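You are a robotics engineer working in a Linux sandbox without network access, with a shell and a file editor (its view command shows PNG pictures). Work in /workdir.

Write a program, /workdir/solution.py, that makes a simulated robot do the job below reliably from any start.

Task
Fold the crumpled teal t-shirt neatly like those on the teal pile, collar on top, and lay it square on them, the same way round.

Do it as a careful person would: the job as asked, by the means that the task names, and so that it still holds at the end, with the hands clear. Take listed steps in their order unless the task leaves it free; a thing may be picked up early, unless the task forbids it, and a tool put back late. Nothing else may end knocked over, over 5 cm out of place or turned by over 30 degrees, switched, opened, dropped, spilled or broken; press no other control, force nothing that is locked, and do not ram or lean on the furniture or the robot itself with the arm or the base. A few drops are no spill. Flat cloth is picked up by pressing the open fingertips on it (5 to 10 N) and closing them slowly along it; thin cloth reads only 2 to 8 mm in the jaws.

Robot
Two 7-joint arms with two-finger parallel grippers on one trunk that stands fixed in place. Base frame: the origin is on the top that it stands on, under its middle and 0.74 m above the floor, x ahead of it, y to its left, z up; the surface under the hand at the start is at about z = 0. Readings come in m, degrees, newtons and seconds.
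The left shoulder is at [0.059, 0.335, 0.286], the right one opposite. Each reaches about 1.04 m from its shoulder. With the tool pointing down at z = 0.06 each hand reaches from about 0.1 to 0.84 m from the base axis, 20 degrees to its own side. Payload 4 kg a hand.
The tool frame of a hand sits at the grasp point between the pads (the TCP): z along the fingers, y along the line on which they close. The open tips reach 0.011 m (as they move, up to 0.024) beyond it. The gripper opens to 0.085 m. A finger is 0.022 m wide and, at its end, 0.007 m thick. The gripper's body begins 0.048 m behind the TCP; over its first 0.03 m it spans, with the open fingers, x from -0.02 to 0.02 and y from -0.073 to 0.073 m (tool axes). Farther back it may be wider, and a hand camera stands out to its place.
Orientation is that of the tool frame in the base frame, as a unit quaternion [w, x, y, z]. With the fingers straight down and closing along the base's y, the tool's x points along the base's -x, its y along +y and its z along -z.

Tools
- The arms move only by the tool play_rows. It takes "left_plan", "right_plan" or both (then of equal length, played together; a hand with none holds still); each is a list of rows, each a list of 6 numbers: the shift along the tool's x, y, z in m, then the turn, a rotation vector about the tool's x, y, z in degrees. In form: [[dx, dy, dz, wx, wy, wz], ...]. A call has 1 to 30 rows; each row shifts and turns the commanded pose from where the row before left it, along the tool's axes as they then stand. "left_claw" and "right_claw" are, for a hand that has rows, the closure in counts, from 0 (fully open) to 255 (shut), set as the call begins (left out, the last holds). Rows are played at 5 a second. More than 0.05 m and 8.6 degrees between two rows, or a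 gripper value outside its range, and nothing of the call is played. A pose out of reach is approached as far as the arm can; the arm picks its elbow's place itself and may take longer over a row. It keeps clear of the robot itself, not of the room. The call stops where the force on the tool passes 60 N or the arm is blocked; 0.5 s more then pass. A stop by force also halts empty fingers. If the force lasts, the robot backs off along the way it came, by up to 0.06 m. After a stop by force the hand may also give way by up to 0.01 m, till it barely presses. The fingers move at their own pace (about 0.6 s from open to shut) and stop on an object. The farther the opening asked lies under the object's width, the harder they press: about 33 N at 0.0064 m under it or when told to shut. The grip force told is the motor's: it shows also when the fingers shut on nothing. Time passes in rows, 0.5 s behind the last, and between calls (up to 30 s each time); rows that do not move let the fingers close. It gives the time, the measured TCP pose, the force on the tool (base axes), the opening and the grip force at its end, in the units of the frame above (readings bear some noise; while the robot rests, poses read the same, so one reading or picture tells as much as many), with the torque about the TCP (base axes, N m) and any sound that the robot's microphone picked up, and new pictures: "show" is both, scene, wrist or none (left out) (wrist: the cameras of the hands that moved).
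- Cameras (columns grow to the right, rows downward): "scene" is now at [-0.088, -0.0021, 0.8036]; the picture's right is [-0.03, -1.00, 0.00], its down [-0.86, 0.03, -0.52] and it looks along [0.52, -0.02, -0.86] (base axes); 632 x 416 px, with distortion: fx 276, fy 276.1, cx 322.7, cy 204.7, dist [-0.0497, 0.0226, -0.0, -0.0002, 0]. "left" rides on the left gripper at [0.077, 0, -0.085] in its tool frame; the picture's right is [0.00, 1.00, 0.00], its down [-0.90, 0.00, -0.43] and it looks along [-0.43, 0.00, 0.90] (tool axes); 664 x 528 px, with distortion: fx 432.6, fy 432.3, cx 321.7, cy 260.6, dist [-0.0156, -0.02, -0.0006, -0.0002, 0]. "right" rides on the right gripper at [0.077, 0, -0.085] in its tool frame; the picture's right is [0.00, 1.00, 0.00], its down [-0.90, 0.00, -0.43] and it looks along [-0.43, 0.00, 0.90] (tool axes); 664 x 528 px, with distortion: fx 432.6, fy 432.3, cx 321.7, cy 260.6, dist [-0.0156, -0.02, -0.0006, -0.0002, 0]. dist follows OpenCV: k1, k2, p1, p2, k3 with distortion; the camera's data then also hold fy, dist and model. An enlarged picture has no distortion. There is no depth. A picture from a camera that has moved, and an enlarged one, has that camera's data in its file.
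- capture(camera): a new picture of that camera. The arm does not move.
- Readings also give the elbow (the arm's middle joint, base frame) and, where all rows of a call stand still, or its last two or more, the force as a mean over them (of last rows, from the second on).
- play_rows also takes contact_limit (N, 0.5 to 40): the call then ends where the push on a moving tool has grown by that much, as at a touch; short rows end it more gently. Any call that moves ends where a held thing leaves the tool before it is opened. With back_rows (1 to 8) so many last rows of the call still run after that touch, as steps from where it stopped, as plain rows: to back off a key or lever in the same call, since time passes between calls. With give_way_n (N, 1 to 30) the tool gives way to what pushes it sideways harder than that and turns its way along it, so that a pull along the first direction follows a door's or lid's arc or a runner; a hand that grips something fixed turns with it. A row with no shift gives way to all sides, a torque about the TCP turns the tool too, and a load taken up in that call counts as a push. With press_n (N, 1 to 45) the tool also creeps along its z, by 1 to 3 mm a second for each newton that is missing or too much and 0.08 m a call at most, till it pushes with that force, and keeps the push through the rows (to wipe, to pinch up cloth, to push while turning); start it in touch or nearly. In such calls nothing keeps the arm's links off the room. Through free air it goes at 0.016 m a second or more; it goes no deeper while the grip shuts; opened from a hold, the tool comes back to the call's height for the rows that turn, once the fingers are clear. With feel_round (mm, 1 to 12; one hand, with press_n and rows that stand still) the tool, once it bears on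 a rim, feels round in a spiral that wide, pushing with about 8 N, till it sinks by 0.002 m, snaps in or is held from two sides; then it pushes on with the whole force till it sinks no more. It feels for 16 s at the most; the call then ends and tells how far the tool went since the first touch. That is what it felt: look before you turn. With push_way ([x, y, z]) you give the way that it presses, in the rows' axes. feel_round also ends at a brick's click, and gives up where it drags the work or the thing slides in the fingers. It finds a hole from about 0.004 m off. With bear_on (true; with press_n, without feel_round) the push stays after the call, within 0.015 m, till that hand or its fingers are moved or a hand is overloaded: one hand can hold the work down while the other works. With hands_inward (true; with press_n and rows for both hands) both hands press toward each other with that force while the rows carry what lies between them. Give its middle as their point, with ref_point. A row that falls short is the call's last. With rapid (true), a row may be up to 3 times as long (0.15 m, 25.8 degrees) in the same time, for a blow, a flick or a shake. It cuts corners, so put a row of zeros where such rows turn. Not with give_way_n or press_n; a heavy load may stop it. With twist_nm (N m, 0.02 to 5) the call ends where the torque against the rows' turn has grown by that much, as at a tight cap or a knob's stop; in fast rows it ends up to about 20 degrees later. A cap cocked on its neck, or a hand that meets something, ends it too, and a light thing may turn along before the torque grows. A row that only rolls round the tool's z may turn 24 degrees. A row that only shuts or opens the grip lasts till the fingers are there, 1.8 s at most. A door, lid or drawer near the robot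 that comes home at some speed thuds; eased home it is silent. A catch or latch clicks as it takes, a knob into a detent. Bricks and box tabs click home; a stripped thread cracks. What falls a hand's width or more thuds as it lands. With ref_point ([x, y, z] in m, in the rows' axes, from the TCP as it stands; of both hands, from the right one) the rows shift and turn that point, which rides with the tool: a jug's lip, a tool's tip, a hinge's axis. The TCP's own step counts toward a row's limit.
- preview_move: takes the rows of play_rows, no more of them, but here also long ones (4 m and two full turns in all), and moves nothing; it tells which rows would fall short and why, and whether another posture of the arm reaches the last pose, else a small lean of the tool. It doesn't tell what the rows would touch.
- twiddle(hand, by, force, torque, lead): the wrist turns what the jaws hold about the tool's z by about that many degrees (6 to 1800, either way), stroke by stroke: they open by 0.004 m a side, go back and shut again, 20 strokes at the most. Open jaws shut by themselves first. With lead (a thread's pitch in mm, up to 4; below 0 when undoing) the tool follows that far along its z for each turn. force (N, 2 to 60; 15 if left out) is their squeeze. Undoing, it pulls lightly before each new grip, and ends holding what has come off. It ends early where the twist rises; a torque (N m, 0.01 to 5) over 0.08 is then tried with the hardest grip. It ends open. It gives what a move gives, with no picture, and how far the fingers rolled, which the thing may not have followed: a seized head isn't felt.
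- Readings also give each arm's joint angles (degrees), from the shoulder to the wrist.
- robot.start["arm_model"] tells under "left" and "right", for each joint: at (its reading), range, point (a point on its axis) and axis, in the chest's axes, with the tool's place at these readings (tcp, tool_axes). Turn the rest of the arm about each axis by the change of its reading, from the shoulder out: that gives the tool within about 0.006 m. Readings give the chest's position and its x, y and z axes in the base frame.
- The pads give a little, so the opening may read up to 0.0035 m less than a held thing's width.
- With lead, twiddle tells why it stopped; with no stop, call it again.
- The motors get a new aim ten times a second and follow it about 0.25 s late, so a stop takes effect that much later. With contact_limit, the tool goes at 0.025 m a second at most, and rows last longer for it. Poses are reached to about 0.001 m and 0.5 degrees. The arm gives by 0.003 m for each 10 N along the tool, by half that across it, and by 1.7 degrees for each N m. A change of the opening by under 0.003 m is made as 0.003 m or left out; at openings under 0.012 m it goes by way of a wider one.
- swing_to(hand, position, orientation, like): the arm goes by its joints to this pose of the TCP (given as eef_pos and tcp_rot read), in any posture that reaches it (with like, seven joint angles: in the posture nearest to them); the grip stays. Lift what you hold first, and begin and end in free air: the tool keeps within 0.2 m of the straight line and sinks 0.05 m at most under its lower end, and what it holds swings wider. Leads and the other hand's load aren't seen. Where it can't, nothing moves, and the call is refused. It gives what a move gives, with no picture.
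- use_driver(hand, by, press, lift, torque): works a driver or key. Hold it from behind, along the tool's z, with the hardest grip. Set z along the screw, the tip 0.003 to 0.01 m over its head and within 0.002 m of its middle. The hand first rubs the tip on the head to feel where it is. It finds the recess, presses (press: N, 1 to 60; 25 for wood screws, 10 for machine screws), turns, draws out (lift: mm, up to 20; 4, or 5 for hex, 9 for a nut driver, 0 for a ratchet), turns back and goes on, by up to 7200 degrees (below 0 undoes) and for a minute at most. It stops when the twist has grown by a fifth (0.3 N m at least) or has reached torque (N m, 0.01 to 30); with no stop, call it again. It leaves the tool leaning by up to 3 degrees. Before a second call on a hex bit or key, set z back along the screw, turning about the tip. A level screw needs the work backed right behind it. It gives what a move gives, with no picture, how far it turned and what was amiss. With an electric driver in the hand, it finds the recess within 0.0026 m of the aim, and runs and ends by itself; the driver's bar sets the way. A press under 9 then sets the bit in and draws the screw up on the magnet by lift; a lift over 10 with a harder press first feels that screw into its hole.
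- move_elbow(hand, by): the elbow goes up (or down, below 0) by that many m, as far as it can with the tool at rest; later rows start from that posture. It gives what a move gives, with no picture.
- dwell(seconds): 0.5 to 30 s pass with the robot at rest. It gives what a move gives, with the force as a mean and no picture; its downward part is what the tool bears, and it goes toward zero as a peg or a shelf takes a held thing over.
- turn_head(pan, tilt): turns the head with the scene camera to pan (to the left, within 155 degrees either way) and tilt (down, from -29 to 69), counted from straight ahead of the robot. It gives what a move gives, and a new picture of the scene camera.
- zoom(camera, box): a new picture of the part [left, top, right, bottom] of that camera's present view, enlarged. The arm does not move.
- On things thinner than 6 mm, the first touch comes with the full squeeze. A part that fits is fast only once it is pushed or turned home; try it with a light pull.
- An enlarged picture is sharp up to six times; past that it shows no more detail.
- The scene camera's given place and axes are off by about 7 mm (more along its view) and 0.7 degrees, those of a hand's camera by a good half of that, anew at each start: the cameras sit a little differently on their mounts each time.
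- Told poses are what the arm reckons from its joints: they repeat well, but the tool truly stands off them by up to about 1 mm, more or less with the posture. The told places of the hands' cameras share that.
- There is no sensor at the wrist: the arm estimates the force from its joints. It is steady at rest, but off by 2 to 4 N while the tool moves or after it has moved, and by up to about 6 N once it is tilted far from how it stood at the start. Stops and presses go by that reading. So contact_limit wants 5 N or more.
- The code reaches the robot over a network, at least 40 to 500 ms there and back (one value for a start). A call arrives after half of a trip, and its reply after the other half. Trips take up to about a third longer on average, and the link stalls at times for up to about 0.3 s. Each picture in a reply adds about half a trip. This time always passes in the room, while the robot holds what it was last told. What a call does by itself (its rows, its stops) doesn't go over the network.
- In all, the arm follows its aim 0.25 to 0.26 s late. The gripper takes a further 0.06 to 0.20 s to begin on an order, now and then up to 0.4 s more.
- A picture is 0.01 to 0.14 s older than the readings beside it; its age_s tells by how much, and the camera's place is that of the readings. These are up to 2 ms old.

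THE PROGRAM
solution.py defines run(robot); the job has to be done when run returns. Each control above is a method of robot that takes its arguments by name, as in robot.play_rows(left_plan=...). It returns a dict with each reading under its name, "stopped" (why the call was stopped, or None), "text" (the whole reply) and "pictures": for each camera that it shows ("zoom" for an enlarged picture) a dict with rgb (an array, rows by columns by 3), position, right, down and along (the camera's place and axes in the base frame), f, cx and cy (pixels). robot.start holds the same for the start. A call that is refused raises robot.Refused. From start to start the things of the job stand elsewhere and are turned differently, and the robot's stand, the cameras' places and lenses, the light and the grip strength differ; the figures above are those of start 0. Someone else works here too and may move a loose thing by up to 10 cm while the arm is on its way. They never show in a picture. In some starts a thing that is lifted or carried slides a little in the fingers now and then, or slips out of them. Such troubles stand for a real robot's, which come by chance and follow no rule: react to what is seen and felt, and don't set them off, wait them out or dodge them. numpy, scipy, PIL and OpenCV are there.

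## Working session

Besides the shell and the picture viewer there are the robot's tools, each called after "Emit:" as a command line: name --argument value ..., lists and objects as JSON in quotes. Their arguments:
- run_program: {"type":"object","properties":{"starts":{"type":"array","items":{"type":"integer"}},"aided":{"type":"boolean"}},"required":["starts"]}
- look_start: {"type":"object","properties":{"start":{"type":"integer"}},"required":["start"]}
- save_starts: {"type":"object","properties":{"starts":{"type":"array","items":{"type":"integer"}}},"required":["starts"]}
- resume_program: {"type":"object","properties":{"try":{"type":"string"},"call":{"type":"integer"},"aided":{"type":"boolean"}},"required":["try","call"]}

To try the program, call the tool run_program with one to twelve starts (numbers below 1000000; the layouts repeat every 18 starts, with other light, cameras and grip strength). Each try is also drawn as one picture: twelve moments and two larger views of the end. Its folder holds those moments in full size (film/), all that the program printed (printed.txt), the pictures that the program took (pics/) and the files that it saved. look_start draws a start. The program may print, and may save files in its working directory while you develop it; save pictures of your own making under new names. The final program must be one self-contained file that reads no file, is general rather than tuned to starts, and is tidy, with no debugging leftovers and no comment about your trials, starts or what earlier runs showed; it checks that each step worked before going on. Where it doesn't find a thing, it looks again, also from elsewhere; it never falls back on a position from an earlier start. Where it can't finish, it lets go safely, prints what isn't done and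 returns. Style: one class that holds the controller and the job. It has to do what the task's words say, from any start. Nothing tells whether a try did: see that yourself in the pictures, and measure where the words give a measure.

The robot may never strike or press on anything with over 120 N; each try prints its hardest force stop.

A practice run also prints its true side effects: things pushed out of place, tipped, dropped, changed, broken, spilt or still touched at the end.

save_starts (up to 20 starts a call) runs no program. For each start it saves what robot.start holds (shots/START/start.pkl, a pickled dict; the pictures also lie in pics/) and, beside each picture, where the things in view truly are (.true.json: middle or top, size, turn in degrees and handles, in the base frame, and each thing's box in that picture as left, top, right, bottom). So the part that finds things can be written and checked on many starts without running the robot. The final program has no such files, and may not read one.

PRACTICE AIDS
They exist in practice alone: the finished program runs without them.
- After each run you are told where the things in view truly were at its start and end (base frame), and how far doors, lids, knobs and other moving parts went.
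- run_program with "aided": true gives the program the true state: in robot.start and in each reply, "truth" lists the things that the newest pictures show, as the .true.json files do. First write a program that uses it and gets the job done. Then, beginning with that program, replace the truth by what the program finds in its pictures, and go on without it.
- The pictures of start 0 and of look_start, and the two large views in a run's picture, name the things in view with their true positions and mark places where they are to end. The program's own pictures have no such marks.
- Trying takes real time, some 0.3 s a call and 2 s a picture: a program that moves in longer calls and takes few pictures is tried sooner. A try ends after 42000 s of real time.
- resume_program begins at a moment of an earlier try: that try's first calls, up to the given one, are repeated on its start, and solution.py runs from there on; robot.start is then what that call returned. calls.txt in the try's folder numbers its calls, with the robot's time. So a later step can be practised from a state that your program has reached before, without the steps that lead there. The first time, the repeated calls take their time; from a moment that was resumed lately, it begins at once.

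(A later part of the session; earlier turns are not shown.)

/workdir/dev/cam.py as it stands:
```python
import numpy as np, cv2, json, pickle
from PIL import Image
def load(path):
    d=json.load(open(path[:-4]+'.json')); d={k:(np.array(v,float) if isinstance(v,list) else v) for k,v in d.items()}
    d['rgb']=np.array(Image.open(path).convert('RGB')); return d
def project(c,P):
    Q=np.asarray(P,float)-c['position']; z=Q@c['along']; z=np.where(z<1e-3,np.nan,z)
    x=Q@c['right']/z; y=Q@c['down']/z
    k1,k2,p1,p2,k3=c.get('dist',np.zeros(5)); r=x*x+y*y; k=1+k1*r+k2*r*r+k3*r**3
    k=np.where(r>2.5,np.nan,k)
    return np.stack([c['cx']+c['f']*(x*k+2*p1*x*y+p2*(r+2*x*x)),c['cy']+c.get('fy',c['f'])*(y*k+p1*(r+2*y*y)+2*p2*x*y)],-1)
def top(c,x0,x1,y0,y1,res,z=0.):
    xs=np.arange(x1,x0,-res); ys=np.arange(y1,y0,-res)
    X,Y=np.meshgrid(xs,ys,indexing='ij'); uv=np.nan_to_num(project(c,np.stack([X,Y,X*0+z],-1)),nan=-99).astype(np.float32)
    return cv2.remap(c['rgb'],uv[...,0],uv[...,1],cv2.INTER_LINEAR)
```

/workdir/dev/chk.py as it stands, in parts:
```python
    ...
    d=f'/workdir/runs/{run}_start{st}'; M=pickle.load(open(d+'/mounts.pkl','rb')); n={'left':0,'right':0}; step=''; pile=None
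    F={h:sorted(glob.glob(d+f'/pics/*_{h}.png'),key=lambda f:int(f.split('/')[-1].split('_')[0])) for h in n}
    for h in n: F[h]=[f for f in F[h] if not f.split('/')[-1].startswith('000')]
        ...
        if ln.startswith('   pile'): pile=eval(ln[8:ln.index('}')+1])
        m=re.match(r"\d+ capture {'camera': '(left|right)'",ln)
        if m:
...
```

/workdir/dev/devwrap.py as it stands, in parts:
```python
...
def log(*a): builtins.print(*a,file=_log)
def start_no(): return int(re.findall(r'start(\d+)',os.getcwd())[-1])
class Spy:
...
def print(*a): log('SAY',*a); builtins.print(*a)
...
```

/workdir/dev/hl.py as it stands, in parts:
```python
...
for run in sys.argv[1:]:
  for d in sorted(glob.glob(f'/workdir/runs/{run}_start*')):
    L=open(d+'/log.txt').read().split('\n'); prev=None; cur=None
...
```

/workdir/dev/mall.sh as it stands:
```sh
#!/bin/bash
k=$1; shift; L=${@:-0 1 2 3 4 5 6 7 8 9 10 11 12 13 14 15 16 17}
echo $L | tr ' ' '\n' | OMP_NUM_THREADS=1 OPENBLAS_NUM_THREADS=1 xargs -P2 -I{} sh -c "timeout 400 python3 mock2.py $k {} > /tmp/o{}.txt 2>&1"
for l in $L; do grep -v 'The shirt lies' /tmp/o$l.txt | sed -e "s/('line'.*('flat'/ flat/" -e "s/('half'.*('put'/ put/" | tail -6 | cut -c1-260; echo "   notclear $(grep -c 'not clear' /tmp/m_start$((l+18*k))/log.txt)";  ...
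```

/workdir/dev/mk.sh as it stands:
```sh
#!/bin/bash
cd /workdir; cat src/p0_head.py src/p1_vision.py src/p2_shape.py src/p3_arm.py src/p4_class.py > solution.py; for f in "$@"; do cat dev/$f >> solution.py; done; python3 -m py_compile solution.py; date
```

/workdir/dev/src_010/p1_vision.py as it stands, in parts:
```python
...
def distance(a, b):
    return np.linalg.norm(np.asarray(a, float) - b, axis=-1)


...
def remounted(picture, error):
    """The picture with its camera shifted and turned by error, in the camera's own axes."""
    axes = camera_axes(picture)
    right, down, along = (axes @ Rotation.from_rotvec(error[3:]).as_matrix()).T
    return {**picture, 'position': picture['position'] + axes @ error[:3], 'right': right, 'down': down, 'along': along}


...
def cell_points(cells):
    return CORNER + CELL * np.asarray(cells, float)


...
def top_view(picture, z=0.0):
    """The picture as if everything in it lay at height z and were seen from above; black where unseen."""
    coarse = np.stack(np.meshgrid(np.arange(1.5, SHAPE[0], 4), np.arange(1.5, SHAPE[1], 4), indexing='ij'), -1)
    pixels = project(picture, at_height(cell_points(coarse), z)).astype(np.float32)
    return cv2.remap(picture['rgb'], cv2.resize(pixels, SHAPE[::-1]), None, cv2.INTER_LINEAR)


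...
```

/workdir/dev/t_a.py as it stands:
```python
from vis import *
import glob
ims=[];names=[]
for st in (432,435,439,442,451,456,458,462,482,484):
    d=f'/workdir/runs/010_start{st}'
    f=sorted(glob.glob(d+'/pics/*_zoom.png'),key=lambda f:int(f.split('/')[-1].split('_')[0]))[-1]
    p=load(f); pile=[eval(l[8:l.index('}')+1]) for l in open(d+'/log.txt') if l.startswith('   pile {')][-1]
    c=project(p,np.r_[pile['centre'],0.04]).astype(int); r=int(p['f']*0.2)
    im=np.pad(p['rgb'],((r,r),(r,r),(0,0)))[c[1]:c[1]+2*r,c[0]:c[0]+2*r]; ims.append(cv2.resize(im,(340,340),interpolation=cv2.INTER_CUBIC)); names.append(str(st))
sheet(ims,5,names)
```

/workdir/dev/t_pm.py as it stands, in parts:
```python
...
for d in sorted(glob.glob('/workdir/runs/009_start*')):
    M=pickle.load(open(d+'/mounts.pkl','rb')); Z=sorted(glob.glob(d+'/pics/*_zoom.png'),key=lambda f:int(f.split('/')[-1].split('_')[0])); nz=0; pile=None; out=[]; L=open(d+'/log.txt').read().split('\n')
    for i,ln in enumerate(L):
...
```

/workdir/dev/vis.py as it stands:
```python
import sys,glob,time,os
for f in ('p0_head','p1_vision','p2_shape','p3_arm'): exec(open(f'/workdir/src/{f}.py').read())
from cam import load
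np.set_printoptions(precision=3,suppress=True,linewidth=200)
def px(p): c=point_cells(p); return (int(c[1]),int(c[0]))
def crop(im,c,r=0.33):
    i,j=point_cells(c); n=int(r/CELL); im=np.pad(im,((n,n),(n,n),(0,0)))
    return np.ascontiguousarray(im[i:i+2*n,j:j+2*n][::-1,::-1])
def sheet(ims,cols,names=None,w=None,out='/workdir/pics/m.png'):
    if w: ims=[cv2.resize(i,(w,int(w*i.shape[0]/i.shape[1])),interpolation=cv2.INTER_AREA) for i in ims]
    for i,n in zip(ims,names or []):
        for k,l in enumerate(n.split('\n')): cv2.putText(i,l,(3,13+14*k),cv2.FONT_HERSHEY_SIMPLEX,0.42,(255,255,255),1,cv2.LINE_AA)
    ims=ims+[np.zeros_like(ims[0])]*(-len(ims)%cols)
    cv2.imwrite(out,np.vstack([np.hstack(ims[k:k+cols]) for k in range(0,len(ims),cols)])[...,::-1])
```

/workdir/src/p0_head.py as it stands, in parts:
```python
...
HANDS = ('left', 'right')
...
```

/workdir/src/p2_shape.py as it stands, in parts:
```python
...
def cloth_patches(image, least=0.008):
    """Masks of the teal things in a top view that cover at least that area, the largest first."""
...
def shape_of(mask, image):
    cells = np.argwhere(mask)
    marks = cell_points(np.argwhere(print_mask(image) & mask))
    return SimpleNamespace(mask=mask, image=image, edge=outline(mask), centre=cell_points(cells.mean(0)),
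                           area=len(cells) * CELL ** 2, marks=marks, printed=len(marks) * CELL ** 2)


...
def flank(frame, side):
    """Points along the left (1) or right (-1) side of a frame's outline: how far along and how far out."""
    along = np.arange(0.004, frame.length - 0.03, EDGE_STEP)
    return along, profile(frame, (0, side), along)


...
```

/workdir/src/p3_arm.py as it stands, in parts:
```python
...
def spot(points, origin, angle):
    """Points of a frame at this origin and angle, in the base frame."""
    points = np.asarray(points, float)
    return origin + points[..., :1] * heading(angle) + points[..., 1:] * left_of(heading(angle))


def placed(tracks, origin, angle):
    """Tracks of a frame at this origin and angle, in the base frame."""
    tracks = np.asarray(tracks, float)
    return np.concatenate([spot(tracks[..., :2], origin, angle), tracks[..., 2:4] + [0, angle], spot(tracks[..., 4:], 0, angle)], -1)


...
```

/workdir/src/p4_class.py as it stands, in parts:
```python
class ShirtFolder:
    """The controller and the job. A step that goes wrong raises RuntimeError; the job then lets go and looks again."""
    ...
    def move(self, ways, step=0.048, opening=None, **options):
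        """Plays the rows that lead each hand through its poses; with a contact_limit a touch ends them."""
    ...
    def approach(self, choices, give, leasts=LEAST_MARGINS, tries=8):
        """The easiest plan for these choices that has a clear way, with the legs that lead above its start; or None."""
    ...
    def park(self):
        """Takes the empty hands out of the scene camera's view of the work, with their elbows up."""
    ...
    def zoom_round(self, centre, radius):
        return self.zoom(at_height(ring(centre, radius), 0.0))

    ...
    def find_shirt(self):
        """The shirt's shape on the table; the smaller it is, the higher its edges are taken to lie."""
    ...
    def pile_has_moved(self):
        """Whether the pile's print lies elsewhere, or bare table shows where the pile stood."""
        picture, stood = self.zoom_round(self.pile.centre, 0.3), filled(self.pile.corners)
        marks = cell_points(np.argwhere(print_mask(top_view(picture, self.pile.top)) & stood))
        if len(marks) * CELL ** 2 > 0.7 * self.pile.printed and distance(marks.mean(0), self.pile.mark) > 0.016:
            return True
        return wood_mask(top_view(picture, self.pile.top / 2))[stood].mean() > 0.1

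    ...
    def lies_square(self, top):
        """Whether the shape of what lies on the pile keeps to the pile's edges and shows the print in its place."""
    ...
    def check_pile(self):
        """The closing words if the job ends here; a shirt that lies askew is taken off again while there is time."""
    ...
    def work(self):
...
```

```bash
cd /workdir/dev; cat mock2.py; cat state.py; cat ed.py
```

```text
import numpy as np, pickle, cv2, sys, os, time
from scipy.spatial.transform import Rotation as Rot
from mock import Mock
PILES={0:(.332,.443,91),1:(.332,.343,91),2:(.232,.543,91),3:(.282,.293,91),4:(.168,-.643,-89),5:(.332,.243,91),6:(.282,.543,91),7:(.282,.393,91),8:(.282,.393,91),9:(.332,.343,91),10:(.282,.393,91),11:(.332,.443,91),12:(.282,.443,91),13:(.548,.361,46),14:(.282,.393,91),15:(.332,.143,91),16:(.282,.393,91),17:(.168,-.543,-89)}
HEAPS=[(.361,.02),(.345,-.022),(.241,.077),(.266,-.137),(.225,-.24),(.341,-.166),(.295,.105),(.246,.003),(.29,-.053),(.305,-.02),(.236,.018),(.383,.029),(.22,.022),(.182,.077),(.296,-.034),(.306,-.278),(.305,-.042),(.154,-.154)]
def hd(a): return np.array([np.cos(np.radians(a)),np.sin(np.radians(a))])
def fr(P,o,a): P=np.array(P,float); return o+P[...,:1]*hd(a)+P[...,1:]*hd(a+90)
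def mir(P): return np.vstack([P,(np.array(P)*[1,-1])[::-1]])
SH=dict(heap=[(-.085,.105),(-.09,-.03),(-.03,-.085),(0,-.125),(.05,-.085),(.105,-.05),(.09,.02),(.07,.08),(-.02,.09)],
 line=[(-.01,.02),(.40,.13),(.47,.07),(.42,-.01),(.46,-.06),(.42,-.11),(-.01,-.02)],
 diag=[(-.03,.24),(.115,.06),(.145,.095),(.24,.06),(.215,-.04),(.16,-.145),(.01,-.22),(-.06,-.21)],
 sleeves=mir([(-.05,.0),(0,.24),(.04,.155),(.28,.155)]),
 flat=mir([(-.014,0.),(-.014,.155),(.236,.155),(.225,.19),(.30,.2),(.345,.19),(.375,.137),(.414,.052),(.399,.025),(.394,0)]),
 shrugged=mir([(-.014,0.),(-.014,.155),(.236,.155),(.235,.175),(.325,.175),(.385,.098),(.414,.052),(.399,.025),(.394,0)]),
 out=mir([(-.014,0.),(-.014,.155),(.236,.155),(.22,.19),(.30,.238),(.375,.137),(.414,.052),(.399,.025),(.394,0)]))
PK=mir([(0,0),(0,.094),(.205,.094),(.228,.052),(.213,.025),(.21,0)])
class World(Mock):
    def __init__(s,ns,start,seed=0):
        Mock.__init__(s,ns,start,None); s.script=s; s.rng=np.random.default_rng(seed*100+start)
        px,py,yaw=PILES[start]; s.ta=yaw-91; s.tc=fr([-.135,-.29],np.array([px,py]),s.ta)
        s.walls=[(fr([-.375,0],s.tc,s.ta),hd(s.ta)),(fr([0,-.92],s.tc,s.ta),hd(s.ta+90))]; s.down=True
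        s.pa=yaw+90; s.po=np.array([px,py])-.114*hd(s.pa)
        s.state='heap'; s.polys=[fr(SH['heap'],np.array(HEAPS[start]),s.rng.uniform(-60,60))]; s.marks=[]
        n=cv2.GaussianBlur(s.rng.normal(size=(1000,1000)).astype(np.float32),(0,0),2); s.tex=1+0.06*n/n.std()
        s.err={c:np.r_[s.rng.normal(size=3)*.004,s.rng.normal(size=3)*.006] for c in('scene','left','right')}
        s.pan=0; s.held={}; s.trace=[]; s.face=None; s.events=[]; s.onpile=None
    def cam(s,c):
        if c=='scene':
            d=dict(s.start['pictures']['scene']); Rz=Rot.from_euler('z',s.pan,degrees=True).as_matrix()
            d.update(position=np.array([-.0916,0,.8]),right=Rz@[0,-1,0],down=Rz@[-.882,0,-.4713],along=Rz@[.4713,0,-.882]); shp=(416,632)
        else:
            d=dict(s.start['pictures'][c]); p,R=s.P[c]
            d.update(position=p+R@[.077,0,-.085],right=R@[0,1,0],down=R@[-.9022,0,-.4314],along=R@[-.4314,0,.9022]); shp=(528,664)
        d['dist']=np.zeros(5); d['fy']=d['f']; return d,shp
    def picture(s,m,c):
        name='scene' if c=='zoom' else c; d,shp=s.cam(name)
        if c=='zoom':
            l,t,r,b=s.box; assert r>l and b>t; k=min(632/(r-l),415/(b-t)); d.update(f=d['f']*k,fy=d['f']*k,cx=316-((l+r)/2-d['cx'])*k,cy=207-((t+b)/2-d['cy'])*k)
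        T=s.ns['remounted'](d,s.err[name]); v,u=np.mgrid[:shp[0],:shp[1]]
        ray=((u-d['cx'])/d['f'])[...,None]*T['right']+((v-d['cy'])/d['f'])[...,None]*T['down']+T['along']
        P=(T['position']-ray*T['position'][2]/np.minimum(ray[...,2:],-1e-3))[...,:2]-s.tc
        a,b=P@hd(s.ta),P@hd(s.ta+90); on=(abs(a)<.375)&(abs(b)<.75)
        t=cv2.remap(s.tex,(500+a/.0016).astype(np.float32),(500+b/.0016).astype(np.float32),cv2.INTER_LINEAR)
        im=np.where(on[...,None],t[...,None]*[200,168,118],[140,85,62]).clip(1,255).astype(np.uint8)
        F=(T['position']-ray*(T['position'][2]+.74)/np.minimum(ray[...,2:],-1e-3))[...,:2]
        for o,n_ in s.walls: im[~on&((F-o)@n_<0)]=(125,135,95)
        def poly(P,z,col):
            P=np.asarray(P); q=s.ns['project'](T,P if P.shape[1]==3 else np.c_[P,np.full(len(P),z)])
            if q.min()>-5000: cv2.fillPoly(im,[np.rint(q*8).astype(np.int32)],col,cv2.LINE_AA,3)
        ring=0.015*np.array([hd(a) for a in range(0,360,30)])
        def cherries(o,a,z):
            for b in(.017,-.017): poly(fr([.06,b],o,a)+ring,z,(215,75,65))
        poly(fr(PK,s.po,s.pa),.01,(50,110,110)); poly(fr(PK,s.po,s.pa),.034,(60,125,125)); cherries(s.po,s.pa,.042)
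        for P in s.polys: poly(P,{'packet':.015,'strip':.008}.get(s.state,.004),(60,125,125))
        if s.onpile: poly(fr(PK,*s.onpile),.055,(60,125,125)); cherries(*s.onpile,.065)
        if s.state=='hang' and s.face:
            Q=s.poses(); m=(Q['left'][:3]+Q['right'][:3])/2
            poly(m+[[0,.1,-.02],[0,-.1,-.02],[0,-.1,-.3],[0,.1,-.3]],0,(60,125,125)); poly(m+[0,0,-.2]+np.c_[0*ring[:,0],ring*[2,1]],0,(215,75,65))
        if s.state=='flat' and not s.down: cherries(s.polys[0].mean(0),0,.004)
        poly([(-.1,.03),(.06,.03),(.06,-.03),(-.1,-.03)],.115,(30,30,32))
        d['rgb']=im; return d
    def zoom(s,camera,box): s.box=box; return s.reply(['zoom'])
    def turn_head(s,pan,tilt): s.pan=pan; return Mock.turn_head(s,pan,tilt)
    def poses(s):
        Q=Mock.poses(s)
        if getattr(s,'held',None): s.trace.append(Q)
        return Q
    def play_rows(s,**k):
        Q=s.poses(); gone=[]
        for h in('left','right'):
            c=k.get(h+'_claw')
            if c==255 and h not in s.held:
                s.held[h]=Q[h].copy()
                d=max(cv2.pointPolygonTest((P*1000).astype(np.float32),tuple(Q[h][:2]*1000),True) for P in s.polys) if s.polys else 0
                if d<3 or d>30: print('   pinch depth',h,round(d),s.state)
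            elif c is not None and c<255 and h in s.held: gone.append(h)
        if gone: s.release(gone,Q)
        r=Mock.play_rows(s,**k); Q=s.poses()
        if s.held and min(Q[h][2] for h in s.held)>.3 and s.state not in('hang','packet'):
            s.before=s.state; s.face=s.rng.random()<.5
            if len(s.held)==2 and s.state in('sleeves','flat','out') and s.rng.random()<.8:
                a,b=s.held['left'][:2],s.held['right'][:2]; s.face=(((a+b)/2-s.polys[0].mean(0))@s.ns['left_of'](a-b)>0)==s.down
            s.state='hang'; s.polys=[]
        if len(s.held)==1 and not gone and s.state!='line' and s.state!='packet':
            h,=s.held
            if Q[h][2]<.04 and max(q[h][2] for q in s.trace)>.35:
                s.state='line'; s.polys=[fr(SH['line'],Q[h][:2],s.drag([h])+s.rng.normal()*4)]; s.events.append(('line',h,Q[h].round(2).tolist(),round(s.drag([h]))))
        return r
    def drag(s,hs):
        M=np.array([np.mean([q[h][:3] for h in hs],0) for q in s.trace]); k=np.flatnonzero(M[:,2]>.2)[-1]; v=M[k]-M[-1]
        return np.degrees(np.arctan2(v[1],v[0]))
    def release(s,hs,Q):
        was=dict(s.held)
        for h in hs: del s.held[h]
        if s.state=='hang':
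            o=np.mean([Q[h][:2] for h in hs],0); a=s.drag(hs)
            s.state={'line':'diag','diag':'sleeves'}.get(s.before,'flat' if max(q['left'][2] for q in s.trace)>.44 else 'sleeves'); P=np.array(SH[s.state])*[1,s.rng.choice([1,-1])]
            s.at=(o+s.rng.normal(size=2)*.006,a+s.rng.normal()*2.5); s.polys=[fr(P,*s.at)]; s.events.append((s.state,o.round(2).tolist(),round(a)))
            s.down=((Q['left'][:2]-Q['right'][:2])@hd(a+90)>0)==s.face
            if not s.down: s.events.append('UP')
        elif s.state=='packet':
            br=lambda W:s.ns['bearing'](W['left'][:2]-W['right'][:2]); s.polys=[]; a=s.fa+180+br(Q)-br(was); s.onpile=((Q['left'][:2]+Q['right'][:2])/2-.023*hd(a),a); s.state='done'
            M=np.array([np.linspace(q['left'][:3],q['right'][:3],5)*1.0 for q in s.trace]); M=M[M[:,0,2]>.2]; M=M[:,2:3]+(M-M[:,2:3])*1.33; B=s.ns['TRUNK_BALLS']; B=B[B[:,2]<.33]
            cl=(np.linalg.norm(M[...,None,:2]-B[:,:2],axis=-1)-B[:,3]).min()
            s.events.append(('put',(s.onpile[0]-s.po).round(3).tolist(),round((a-s.pa+180)%360-180),'cloth',round(float(cl),3),*[(was[h][3:].round().astype(int).tolist(),Q[h][3:].round().astype(int).tolist()) for h in hs]))
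        elif s.state in('flat','shrugged') and min((was[h][:2]-s.at[0])@hd(s.at[1]) for h in hs)>.2:
            s.state={'flat':'shrugged','shrugged':'out'}[s.state]; s.polys=[fr(SH[s.state],*s.at)]; s.events.append(s.state)
        elif s.state in('flat','out','half','strip'):
            A=np.mean([was[h][:2] for h in hs],0); B=np.mean([Q[h][:2] for h in hs],0); m=(A+B)/2; n=(A-B)/np.linalg.norm(A-B); m=m-0.0135*n; out=[]
            for P in s.polys:
                for sg in(-1,1):
                    d=sg*(P-m)@n; R=[]
                    for i in range(len(P)):
                        j=(i+1)%len(P)
                        if d[i]>=0: R.append(P[i])
                        if d[i]*d[j]<0: R.append(P[i]+(P[j]-P[i])*d[i]/(d[i]-d[j]))
                    if len(R)>2: R=np.array(R); out.append(R if sg<0 else R-2*((R-m)@n)[:,None]*n)
            s.polys=out; s.state={'flat':'half','out':'half','half':'strip','strip':'packet'}[s.state]; s.fa=np.degrees(np.arctan2(-n[1],-n[0]))
            s.events.append((s.state,*[(h[0],was[h][3:].round().tolist(),Q[h][3:].round().tolist()) for h in hs]))
        if not s.held: s.trace=[]
if __name__=='__main__':
    for st in map(int,sys.argv[2:]):
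        d=f'/tmp/m_start{st+18*int(sys.argv[1])}'; os.makedirs(d,exist_ok=True); os.chdir(d); open('log.txt','w')
        ns={}; exec(compile(open('/workdir/solution.py').read(),'/workdir/solution.py','exec'),ns); m=World(ns,st,int(sys.argv[1])); t=time.time(); print('== layout',st)
        ns['run'](m); print('  end',m.state,f't={m.t:.0f} calls={m.calls} cpu={time.time()-t:.0f} wall={m.minwall:.3f} gap={m.mingap:.3f} swings={m.swings}',*m.events,sep=' ')
"""get(layout) -> (ns, folder) surveyed on the mock (cached), without places"""
import pickle,os,sys,numpy as np
from mock2 import World,PILES
def get(l,ns=None):
    os.makedirs('/tmp/s_start0',exist_ok=True); os.chdir('/tmp/s_start0')
    if ns is None: ns={}; exec(compile(open('/workdir/solution.py').read(),'/workdir/solution.py','exec'),ns); ns['log']=lambda *a:ns['LOG'] and print(*a); ns['LOG']=False
    m=World(ns,l,0); s=ns['ShirtFolder'](ns['Spy'](m)); f=f'/tmp/state{l}.pkl'
    if not os.path.exists(f):
        s.plan_places=lambda:None; s.places={}; s.survey(); del s.plan_places
        d={k:v for k,v in vars(s).items() if k!='robot'}; pickle.dump(d,open(f,'wb'))
    vars(s).update(pickle.load(open(f,'rb'))); return ns,s
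if __name__=='__main__':
    for l in map(int,sys.argv[1:]): get(l)
def sub(f,a,b):
    f='/workdir/'+f if '/' in f else '/workdir/src/'+f
    s=open(f).read(); assert s.count(a)==1,(f,a[:60],s.count(a)); open(f,'w').write(s.replace(a,b))
def between(f,a,z,b):
    f='/workdir/'+f if '/' in f else '/workdir/src/'+f
    s=open(f).read(); assert s.count(a)==1,(f,a[:60],s.count(a)); i=s.index(a); j=s.index(z,i); open(f,'w').write(s[:i]+b+s[j:])
H,V,S,A,C='p0_head.py','p1_vision.py','p2_shape.py','p3_arm.py','p4_class.py'
```

```bash
cd /workdir/dev; python3 t_a.py
```

```text
(no output)
```

View /workdir/pics/m.png

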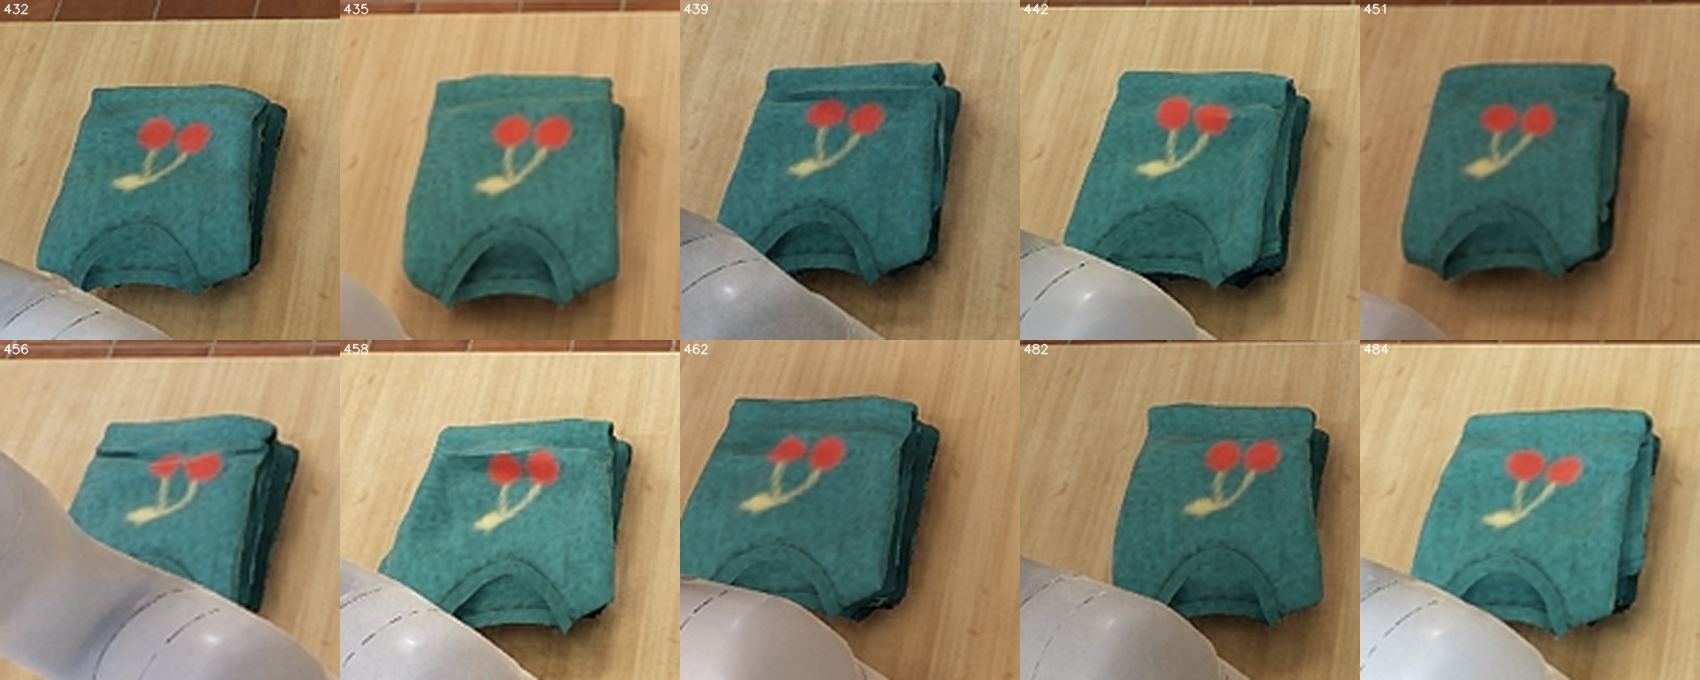

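```bash
cd /workdir/dev; cat > e11.py <<'EOF'
def pat(s):
    pile=s.pile; z=pile.top+0.012
    def track(b):
        T=[]
        for a in (0.015,0.05,0.11,0.18): T+=[[a,b,z+0.035,0,0,0],[a,b,z,0,0,0],[a,b,z+0.035,0,0,0]]
        return placed(T+[[0.18,b,z+0.09,0,0,0]],pile.origin,pile.angle)
    ch=[({h:track(0)},0) for h in HANDS]
    p=s.approach(ch,[(20,25,3)]*13)
    if not p: log('   no pat'); return
    for leg in p.legs: s.move(leg,opening=0.085)
    (h,T),=p.tracks.items(); T=T-[0,0,0.013,0,0,0]
    for i in range(0,12,3):
        s.move({h:T[i:i+2]},0.02); s.move({h:T[i+2:i+3]},0.02)
    s.move({h:T[12:]}); s.park()
def run(robot):
    R=Spy(robot); R.max_t=470; R.max_wall=8400; s=ShirtFolder(R); k=start_no()//18
    s.V=[dict(carry=(0.045,0.008,20),put=(0.02,0.024,0.025,0.015)),dict(carry=(0.036,0.005,20),put=(0.016,0.022,0.04,0)),dict(carry=(0.036,0.005,20),put=(0.02,0.024,0.025,0.015))][k%3]
    take=s.take_off_pile; square=s.lies_square; seen={}
    def sq(top): seen['top']=top; r=square(top); log('   SQUARE',r,R.truth); s.story.append('OK' if r else 'REJECT'); return True
    s.lies_square=sq
    log(s.V)
    try:
        s.work()
        if seen and R.t<400:
            R.max_t=500
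            if k%2:
                log('== pat'); pat(s); s.check_pile(); s.zoom_round(s.pile.centre,0.2)
            else:
                s.zoom_round(s.pile.centre,0.2); take(seen['top']); log('   moved',s.pile_has_moved()); s.find_shirt()
    finally: builtins.print(' '.join(getattr(s,'story',[])),R.t)
EOF
./mk.sh devwrap.py e11.py; rm -f /tmp/state*.pkl /tmp/places*.pkl; time ./mall.sh 1 4 15 13 17 2 5 7 0
```

```text
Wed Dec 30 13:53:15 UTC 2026
   WARN call 38 {'right ik': (-0.012, [0.51, -0.19, 0.46, 13.0, 7.42, -32.15], [0.24, -0.27, 0.46, 6.0, -15.07, 28.58]), 'right lim': (-0.001, [0.51, -0.18, 0.46, 15.11, 7.87, -29.36], [0.24, -0.26, 0.46, 10.11, -13.99, 24.09])}
   WARN call 79 {'gap': (-0.004, [0.28, -0.21, 0.31, 5.84, 19.19, -24.3], [0.41, -0.21, 0.31, 178.51, -9.15, 3.71])}
   far swing left [ 0.039 -0.558  0.169]
   far swing right [ 0.041 -0.714  0.178]
survey out tip cuff hem side side hem pile pile OK pile OK 259.0
  end done t=259 calls=100 cpu=84 wall=0.032 gap=-0.004 swings=12  flat, [0.26, 0.19], -75)  put, [-0.007, -0.0], 0, 'cloth', 0.129, ([16, 25, 7], [-89, -27, -48]), ([194, -26, -7], [85, -24, 4]))
   notclear 37
== layout 15
   WARN call 67 {'gap': (-0.003, [0.26, -0.07, 0.02, 38.05, -15.41, -8.97], [0.15, -0.13, 0.02, 15.48, -3.87, -4.25])}
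survey out tip cuff hem side side hem pile pile OK pile OK 266.0
  end done t=266 calls=103 cpu=63 wall=0.124 gap=-0.003 swings=13  flat, [0.21, -0.1], -60)  put, [0.006, 0.0], 0, 'cloth', 0.095, ([-151, -34, -19], [-89, -15, -12]), ([-151, -13, -7], [-89, -15, 12]))
   notclear 7
== layout 13
   WARN call 32 {'left wall': (-0.002, [0.22, 0.35, 0.12, -101.42, -9.42, -1.16], [0.61, 0.13, 0.12, 55.43, 5.88, 3.24])}
   far swing left [0.222 0.352 0.144]
   far swing right [0.604 0.127 0.144]
survey out tip cuff hem side side hem pile pile OK pile OK 248.2
  end done t=248 calls=101 cpu=70 wall=0.008 gap=0.023 swings=13  flat, [0.2, 0.23], -45)  put, [0.005, -0.005], 0, 'cloth', 0.256, ([47, -5, -5], [46, -13, 4]), ([47, 11, 11], [46, -3, 26]))
   notclear 33
== layout 17
   far swing left [ 0.045 -0.464  0.168]
   far swing right [ 0.023 -0.616  0.177]
survey out tip cuff hem side side hem pile pile OK pile OK 251.7
  end done t=252 calls=98 cpu=76 wall=0.032 gap=0.018 swings=9  flat, [0.34, 0.16], -90)  put, [-0.006, -0.0], 0, 'cloth', 0.127, ([0, 20, 0], [-89, -30, -25]), ([0, 0, 0], [-89, 15, 0]))
   notclear 9
== layout 2
survey out tip cuff hem side side hem pile pile OK pile OK 248.7
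  end done t=249 calls=97 cpu=60 wall=0.176 gap=0.014 swings=8  flat, [0.33, 0.11], -105)  put, [0.007, 0.0], 0, 'cloth', 0.018, ([-17, -3, 1], [91, -15, 0]), ([-17, 18, -5], [91, -14, 37]))
   notclear 15
== layout 5
survey out tip cuff hem side side hem pile pile OK pile OK 256.4
  end done t=256 calls=99 cpu=61 wall=0.141 gap=0.017 swings=9  flat, [0.41, 0.04], -105)  put, [0.007, -0.0], 0, 'cloth', 0.062, ([-17, -9, 3], [91, -15, -9]), ([-17, 13, -4], [91, -15, 15]))
   notclear 2
== layout 7
survey out tip cuff hem side side hem pile pile OK pile OK 251.6
  end done t=252 calls=99 cpu=60 wall=0.167 gap=0.018 swings=9  flat, [0.29, 0.15], -90)  put, [0.006, 0.0], 0, 'cloth', 0.017, ([0, -9, 0], [91, -15, -3]), ([0, 13, 0], [91, -16, 20]))
   notclear 7
== layout 0
survey out tip cuff hem side side hem pile pile OK pile OK 234.7
  end done t=235 calls=96 cpu=65 wall=0.124 gap=0.017 swings=7  flat, [0.22, -0.21], 60)  put, [0.007, -0.0], 0, 'cloth', 0.067, ([-25, 5, -3], [-89, -15, 0]), ([-25, -17, 8], [-89, -11, 29]))
   notclear 0
real	4m49.806s
user	8m55.584s
sys	0m6.202s
```

```bash
cd /workdir/dev; cat vis.py | head -30; cat > t_sq.py <<'EOF'
import sys,re,glob,pickle
from vis import *
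import vis
run=sys.argv[1]; ims=[]; names=[]
for d in sorted(glob.glob(f'/workdir/runs/{run}_start*')):
    st=d.split('start')[-1]
    M=pickle.load(open(d+'/mounts.pkl','rb')); n={'left':0,'right':0}; step=''; pile=None
    F={h:sorted(glob.glob(d+f'/pics/*_{h}.png'),key=lambda f:int(f.split('/')[-1].split('_')[0])) for h in n}
    for h in n: F[h]=[f for f in F[h] if not f.split('/')[-1].startswith('000')]
    for ln in open(d+'/log.txt'):
        if ln.startswith('== '): step=ln[3:].strip()
        if ln.startswith('   pile {'): pile=eval(ln[8:ln.index('}')+1])
        m=re.match(r"\d+ capture {'camera': '(left|right)'",ln)
        if m:
            n[m[1]]+=1
            if step in('check_pile',):
                p=remounted(load(F[m[1]][n[m[1]]-1]),M[m[1]]); z=pile['top']+0.014; im=top_view(p,z)
                P=min(cloth_patches(im),key=lambda q:distance(cell_points(np.argwhere(q).mean(0)),pile['centre'])); S=shape_of(P,im)
                pl=SimpleNamespace(**{k:np.array(v) for k,v in pile.items()})
                ok=ShirtFolder.lies_square(SimpleNamespace(pile=pl),S)
                edge,size=spot(S.edge-pl.origin,0,-pl.angle),np.array([pl.length,pl.width]); fr=SimpleNamespace(edge=edge,length=edge[:,0].max())
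                print(st,ok,'beyond',(abs(edge-[pl.length/2,0])-size/2).max().round(3),'size',(np.ptp(edge,axis=0)-size).round(3),'stick',[round(flank(fr,q)[1].max()-np.median(flank(fr,q)[1]),3) for q in(1,-1)],'mark',spot(S.marks.mean(0)-pl.mark,0,-pl.angle).round(3),'printed',round(S.printed/pl.printed,2))
                ims.append(cv2.resize(crop(im,np.array(pile['centre']),.16),(400,400),interpolation=cv2.INTER_CUBIC)); names.append(f'{st} {ok}')
sheet(ims,4,names)
EOF
python3 t_sq.py 009; python3 t_sq.py 010; ./mall.sh 0 0 6
```

```text
import sys,glob,time,os
for f in ('p0_head','p1_vision','p2_shape','p3_arm'): exec(open(f'/workdir/src/{f}.py').read())
from cam import load
np.set_printoptions(precision=3,suppress=True,linewidth=200)
def px(p): c=point_cells(p); return (int(c[1]),int(c[0]))
def crop(im,c,r=0.33):
    i,j=point_cells(c); n=int(r/CELL); im=np.pad(im,((n,n),(n,n),(0,0)))
    return np.ascontiguousarray(im[i:i+2*n,j:j+2*n][::-1,::-1])
def sheet(ims,cols,names=None,w=None,out='/workdir/pics/m.png'):
    if w: ims=[cv2.resize(i,(w,int(w*i.shape[0]/i.shape[1])),interpolation=cv2.INTER_AREA) for i in ims]
    for i,n in zip(ims,names or []):
        for k,l in enumerate(n.split('\n')): cv2.putText(i,l,(3,13+14*k),cv2.FONT_HERSHEY_SIMPLEX,0.42,(255,255,255),1,cv2.LINE_AA)
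    ims=ims+[np.zeros_like(ims[0])]*(-len(ims)%cols)
    cv2.imwrite(out,np.vstack([np.hstack(ims[k:k+cols]) for k in range(0,len(ims),cols)])[...,::-1])
== layout 0
   pinch depth left 0 done
survey out tip cuff hem side side hem pile pile OK pile go 232.3
  end sleeves t=232 calls=91 cpu=53 wall=0.132 gap=0.017 swings=8  flat, [0.23, -0.21], 60)  put, [0.003, 0.0], 0, 'cloth', 0.067, ([-30, 8, -5], [-89, -17, 0]), ([-30, -14, 8], [-89, -8, 26])) ('sleeves', [0.33, 0.0], -90) UP
   notclear 4
== layout 6
   pinch depth left 0 done
survey out tip cuff hem side side hem pile pile OK pile go 246.3
  end sleeves t=246 calls=96 cpu=63 wall=0.128 gap=0.005 swings=11  flat, [0.29, -0.16], 90)  put, [0.004, 0.0], 0, 'cloth', 0.038, ([-2, 4, 0], [-89, -17, 0]), ([-2, -22, 1], [-89, -5, 37])) ('sleeves', [0.32, 0.0], -90) UP
   notclear 13Traceback (most recent call last):
  File "/workdir/dev/t_sq.py", line 20, in <module>
    ok=ShirtFolder.lies_square(SimpleNamespace(pile=pl),S)
       ^^^^^^^^^^^
NameError: name 'ShirtFolder' is not defined
Traceback (most recent call last):
  File "/workdir/dev/t_sq.py", line 20, in <module>
    ok=ShirtFolder.lies_square(SimpleNamespace(pile=pl),S)
       ^^^^^^^^^^^
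NameError: name 'ShirtFolder' is not defined
```

View /workdir/pics/m.png

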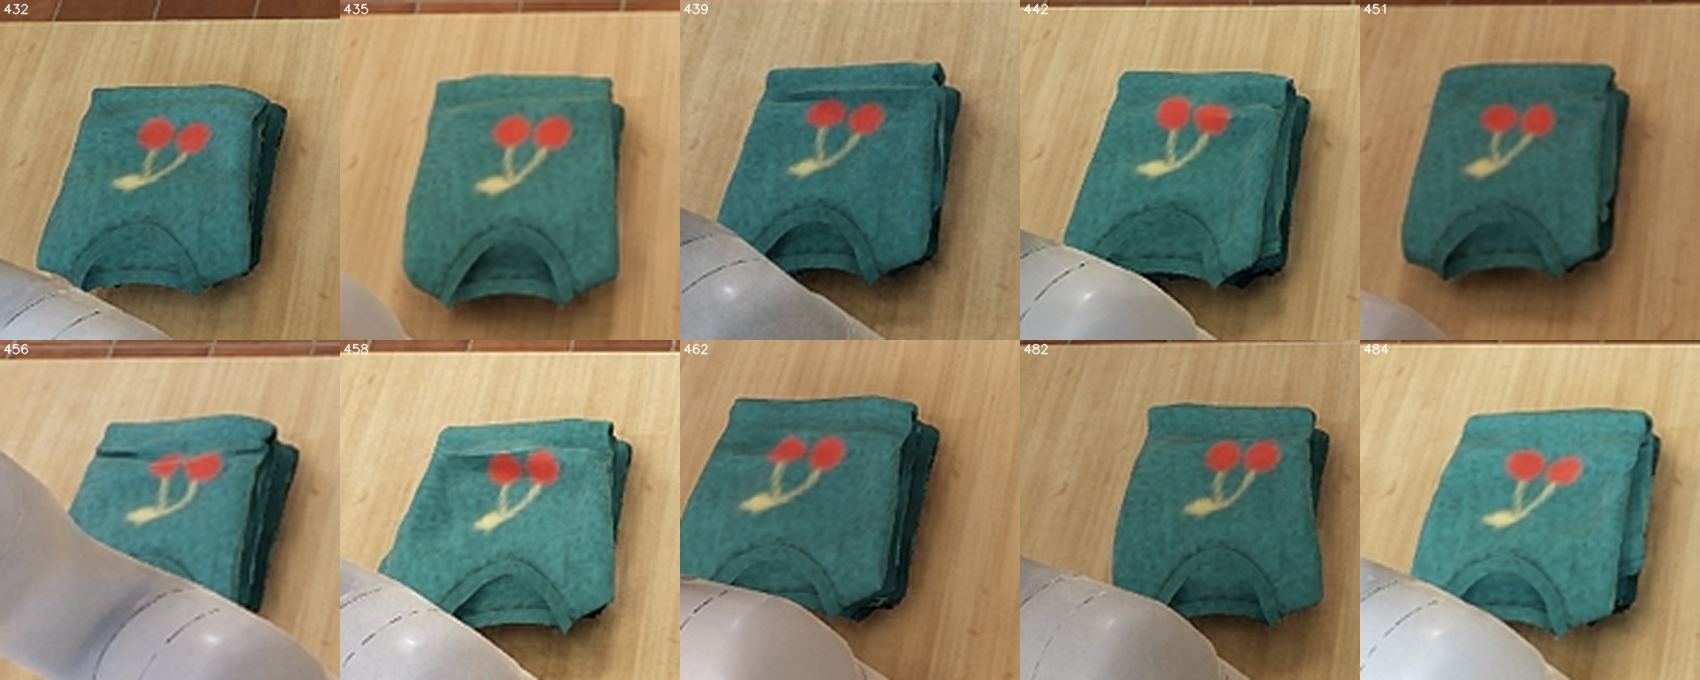

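```bash
cd /workdir/dev; sed -i "s/^import vis$/exec(open('\/workdir\/src\/p4_class.py').read())/" t_sq.py; python3 t_sq.py 009; python3 t_sq.py 010
```

```text
432 True beyond 0.015 size [0.006 0.024] stick [np.float64(0.008), np.float64(0.007)] mark [0.023 0.006] printed 1.19
435 True beyond 0.014 size [0.016 0.016] stick [np.float64(0.006), np.float64(0.004)] mark [0.017 0.017] printed 1.21
439 True beyond 0.012 size [0.008 0.023] stick [np.float64(0.007), np.float64(0.007)] mark [ 0.013 -0.   ] printed 1.32
442 True beyond 0.008 size [0.007 0.015] stick [np.float64(0.008), np.float64(0.004)] mark [ 0.006 -0.003] printed 1.16
451 True beyond 0.01 size [0.012 0.014] stick [np.float64(0.005), np.float64(0.003)] mark [ 0.021 -0.002] printed 1.31
456 True beyond 0.005 size [0.007 0.004] stick [np.float64(0.002), np.float64(0.003)] mark [0.012 0.022] printed 1.09
458 False beyond 0.029 size [0.005 0.048] stick [np.float64(0.01), np.float64(0.017)] mark [0.014 0.007] printed 1.16
462 True beyond 0.017 size [0.008 0.018] stick [np.float64(0.003), np.float64(0.007)] mark [ 0.014 -0.004] printed 1.13
482 False beyond 0.027 size [0.012 0.021] stick [np.float64(0.015), np.float64(0.001)] mark [0.015 0.033] printed 1.38
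484 False beyond 0.018 size [0.014 0.032] stick [np.float64(0.009), np.float64(0.004)] mark [ 0.019 -0.002] printed 1.11Traceback (most recent call last):
  File "/workdir/dev/t_sq.py", line 22, in <module>
    print(st,ok,'beyond',(abs(edge-[pl.length/2,0])-size/2).max().round(3),'size',(np.ptp(edge,axis=0)-size).round(3),'stick',[round(flank(fr,q)[1].max()-np.median(flank(fr,q)[1]),3) for q in(1,-1)],'mark',spot(S.marks.mean(0)-pl.mark,0,-pl.angle).round(3),'printed',round(S.printed/pl.printed,2))
                                                                                                                                                                                                                                                                                           ^^^^^^^^^^
AttributeError: 'types.SimpleNamespace' object has no attribute 'printed'
```

View /workdir/pics/m.png

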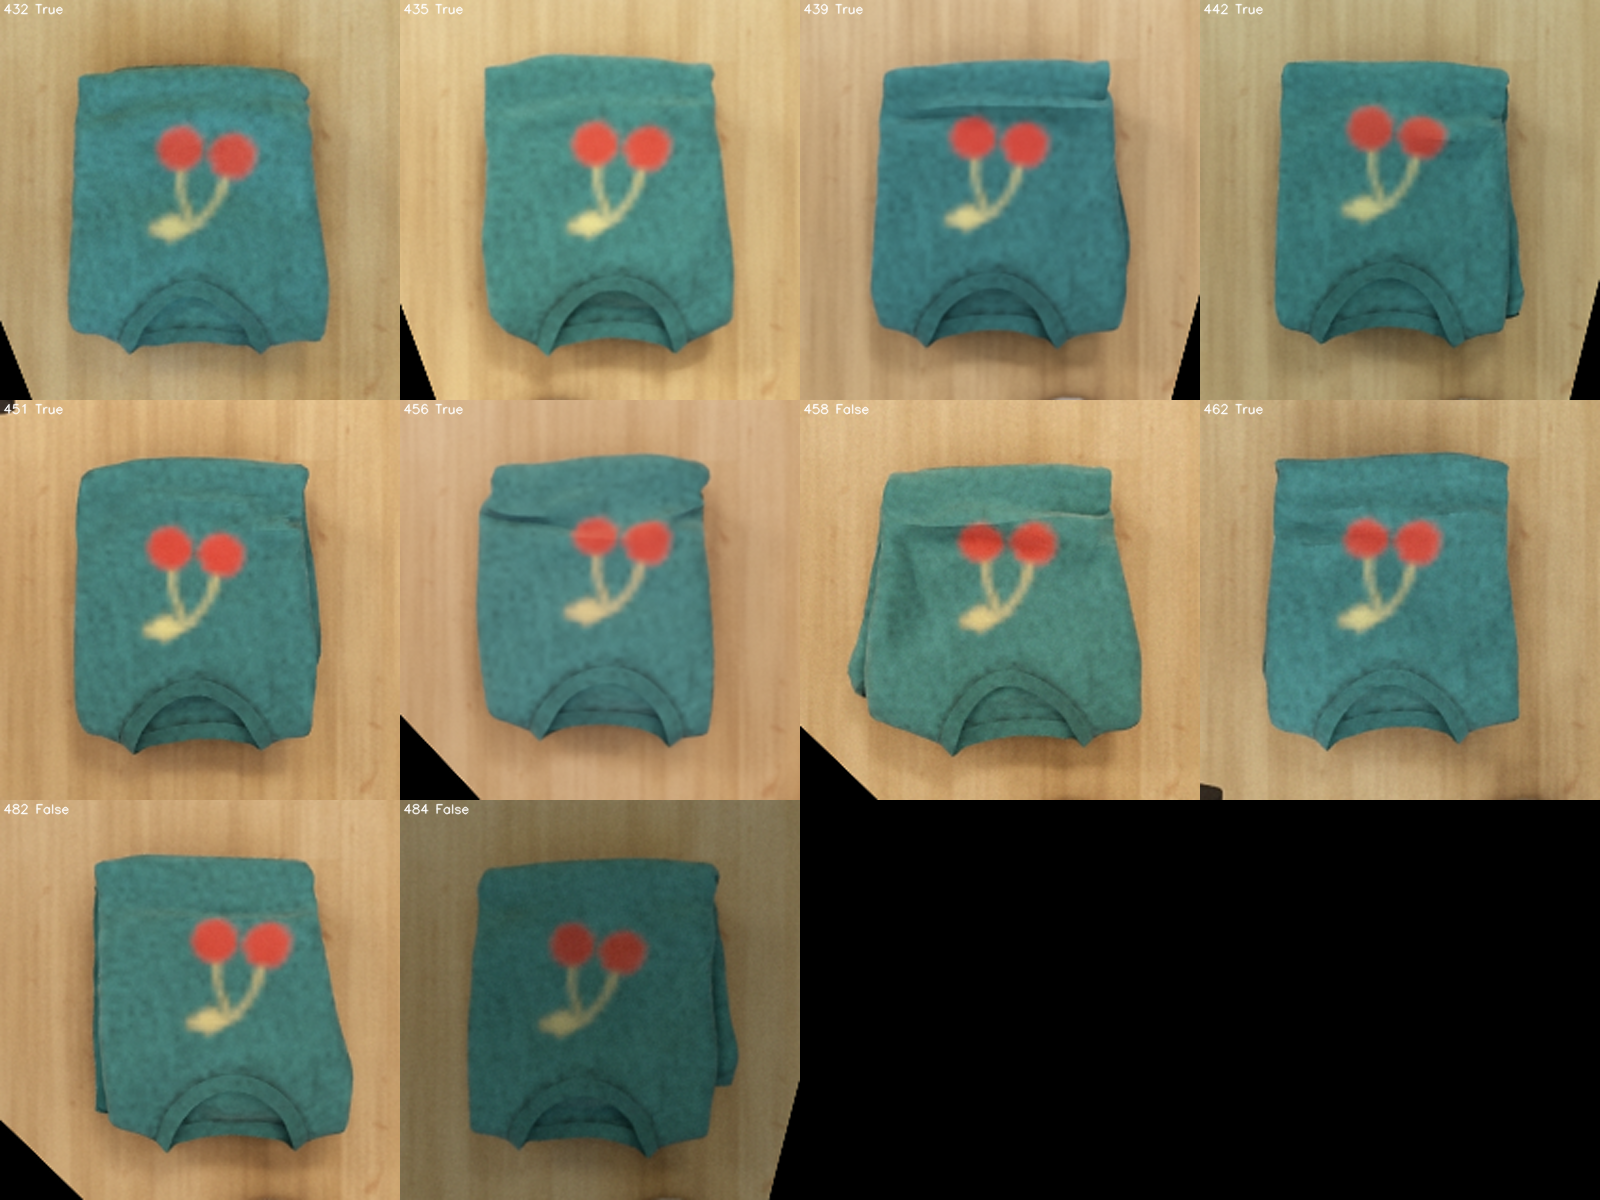

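```bash
cd /workdir/dev; ./mk.sh devwrap.py e11.py; tail -22 ../solution.py | cut -c1-160; cp -r ../src src_011; ls ../runs | tail -2
```

```text
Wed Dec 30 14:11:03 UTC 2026
    if not p: log('   no pat'); return
    for leg in p.legs: s.move(leg,opening=0.085)
    (h,T),=p.tracks.items(); T=T-[0,0,0.013,0,0,0]
    for i in range(0,12,3):
        s.move({h:T[i:i+2]},0.02); s.move({h:T[i+2:i+3]},0.02)
    s.move({h:T[12:]}); s.park()
def run(robot):
    R=Spy(robot); R.max_t=470; R.max_wall=8400; s=ShirtFolder(R); k=start_no()//18
    s.V=[dict(carry=(0.045,0.008,20),put=(0.02,0.024,0.025,0.015)),dict(carry=(0.036,0.005,20),put=(0.016,0.022,0.04,0)),dict(carry=(0.036,0.005,20),put=(0.02,0
    take=s.take_off_pile; square=s.lies_square; seen={}
    def sq(top): seen['top']=top; r=square(top); log('   SQUARE',r,R.truth); s.story.append('OK' if r else 'REJECT'); return True
    s.lies_square=sq
    log(s.V)
    try:
        s.work()
        if seen and R.t<400:
            R.max_t=500
            if k%2:
                log('== pat'); pat(s); s.check_pile(); s.zoom_round(s.pile.centre,0.2)
            else:
                s.zoom_round(s.pile.centre,0.2); take(seen['top']); log('   moved',s.pile_has_moved()); s.find_shirt()
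    finally: builtins.print(' '.join(getattr(s,'story',[])),R.t)
010_start482
010_start484
```

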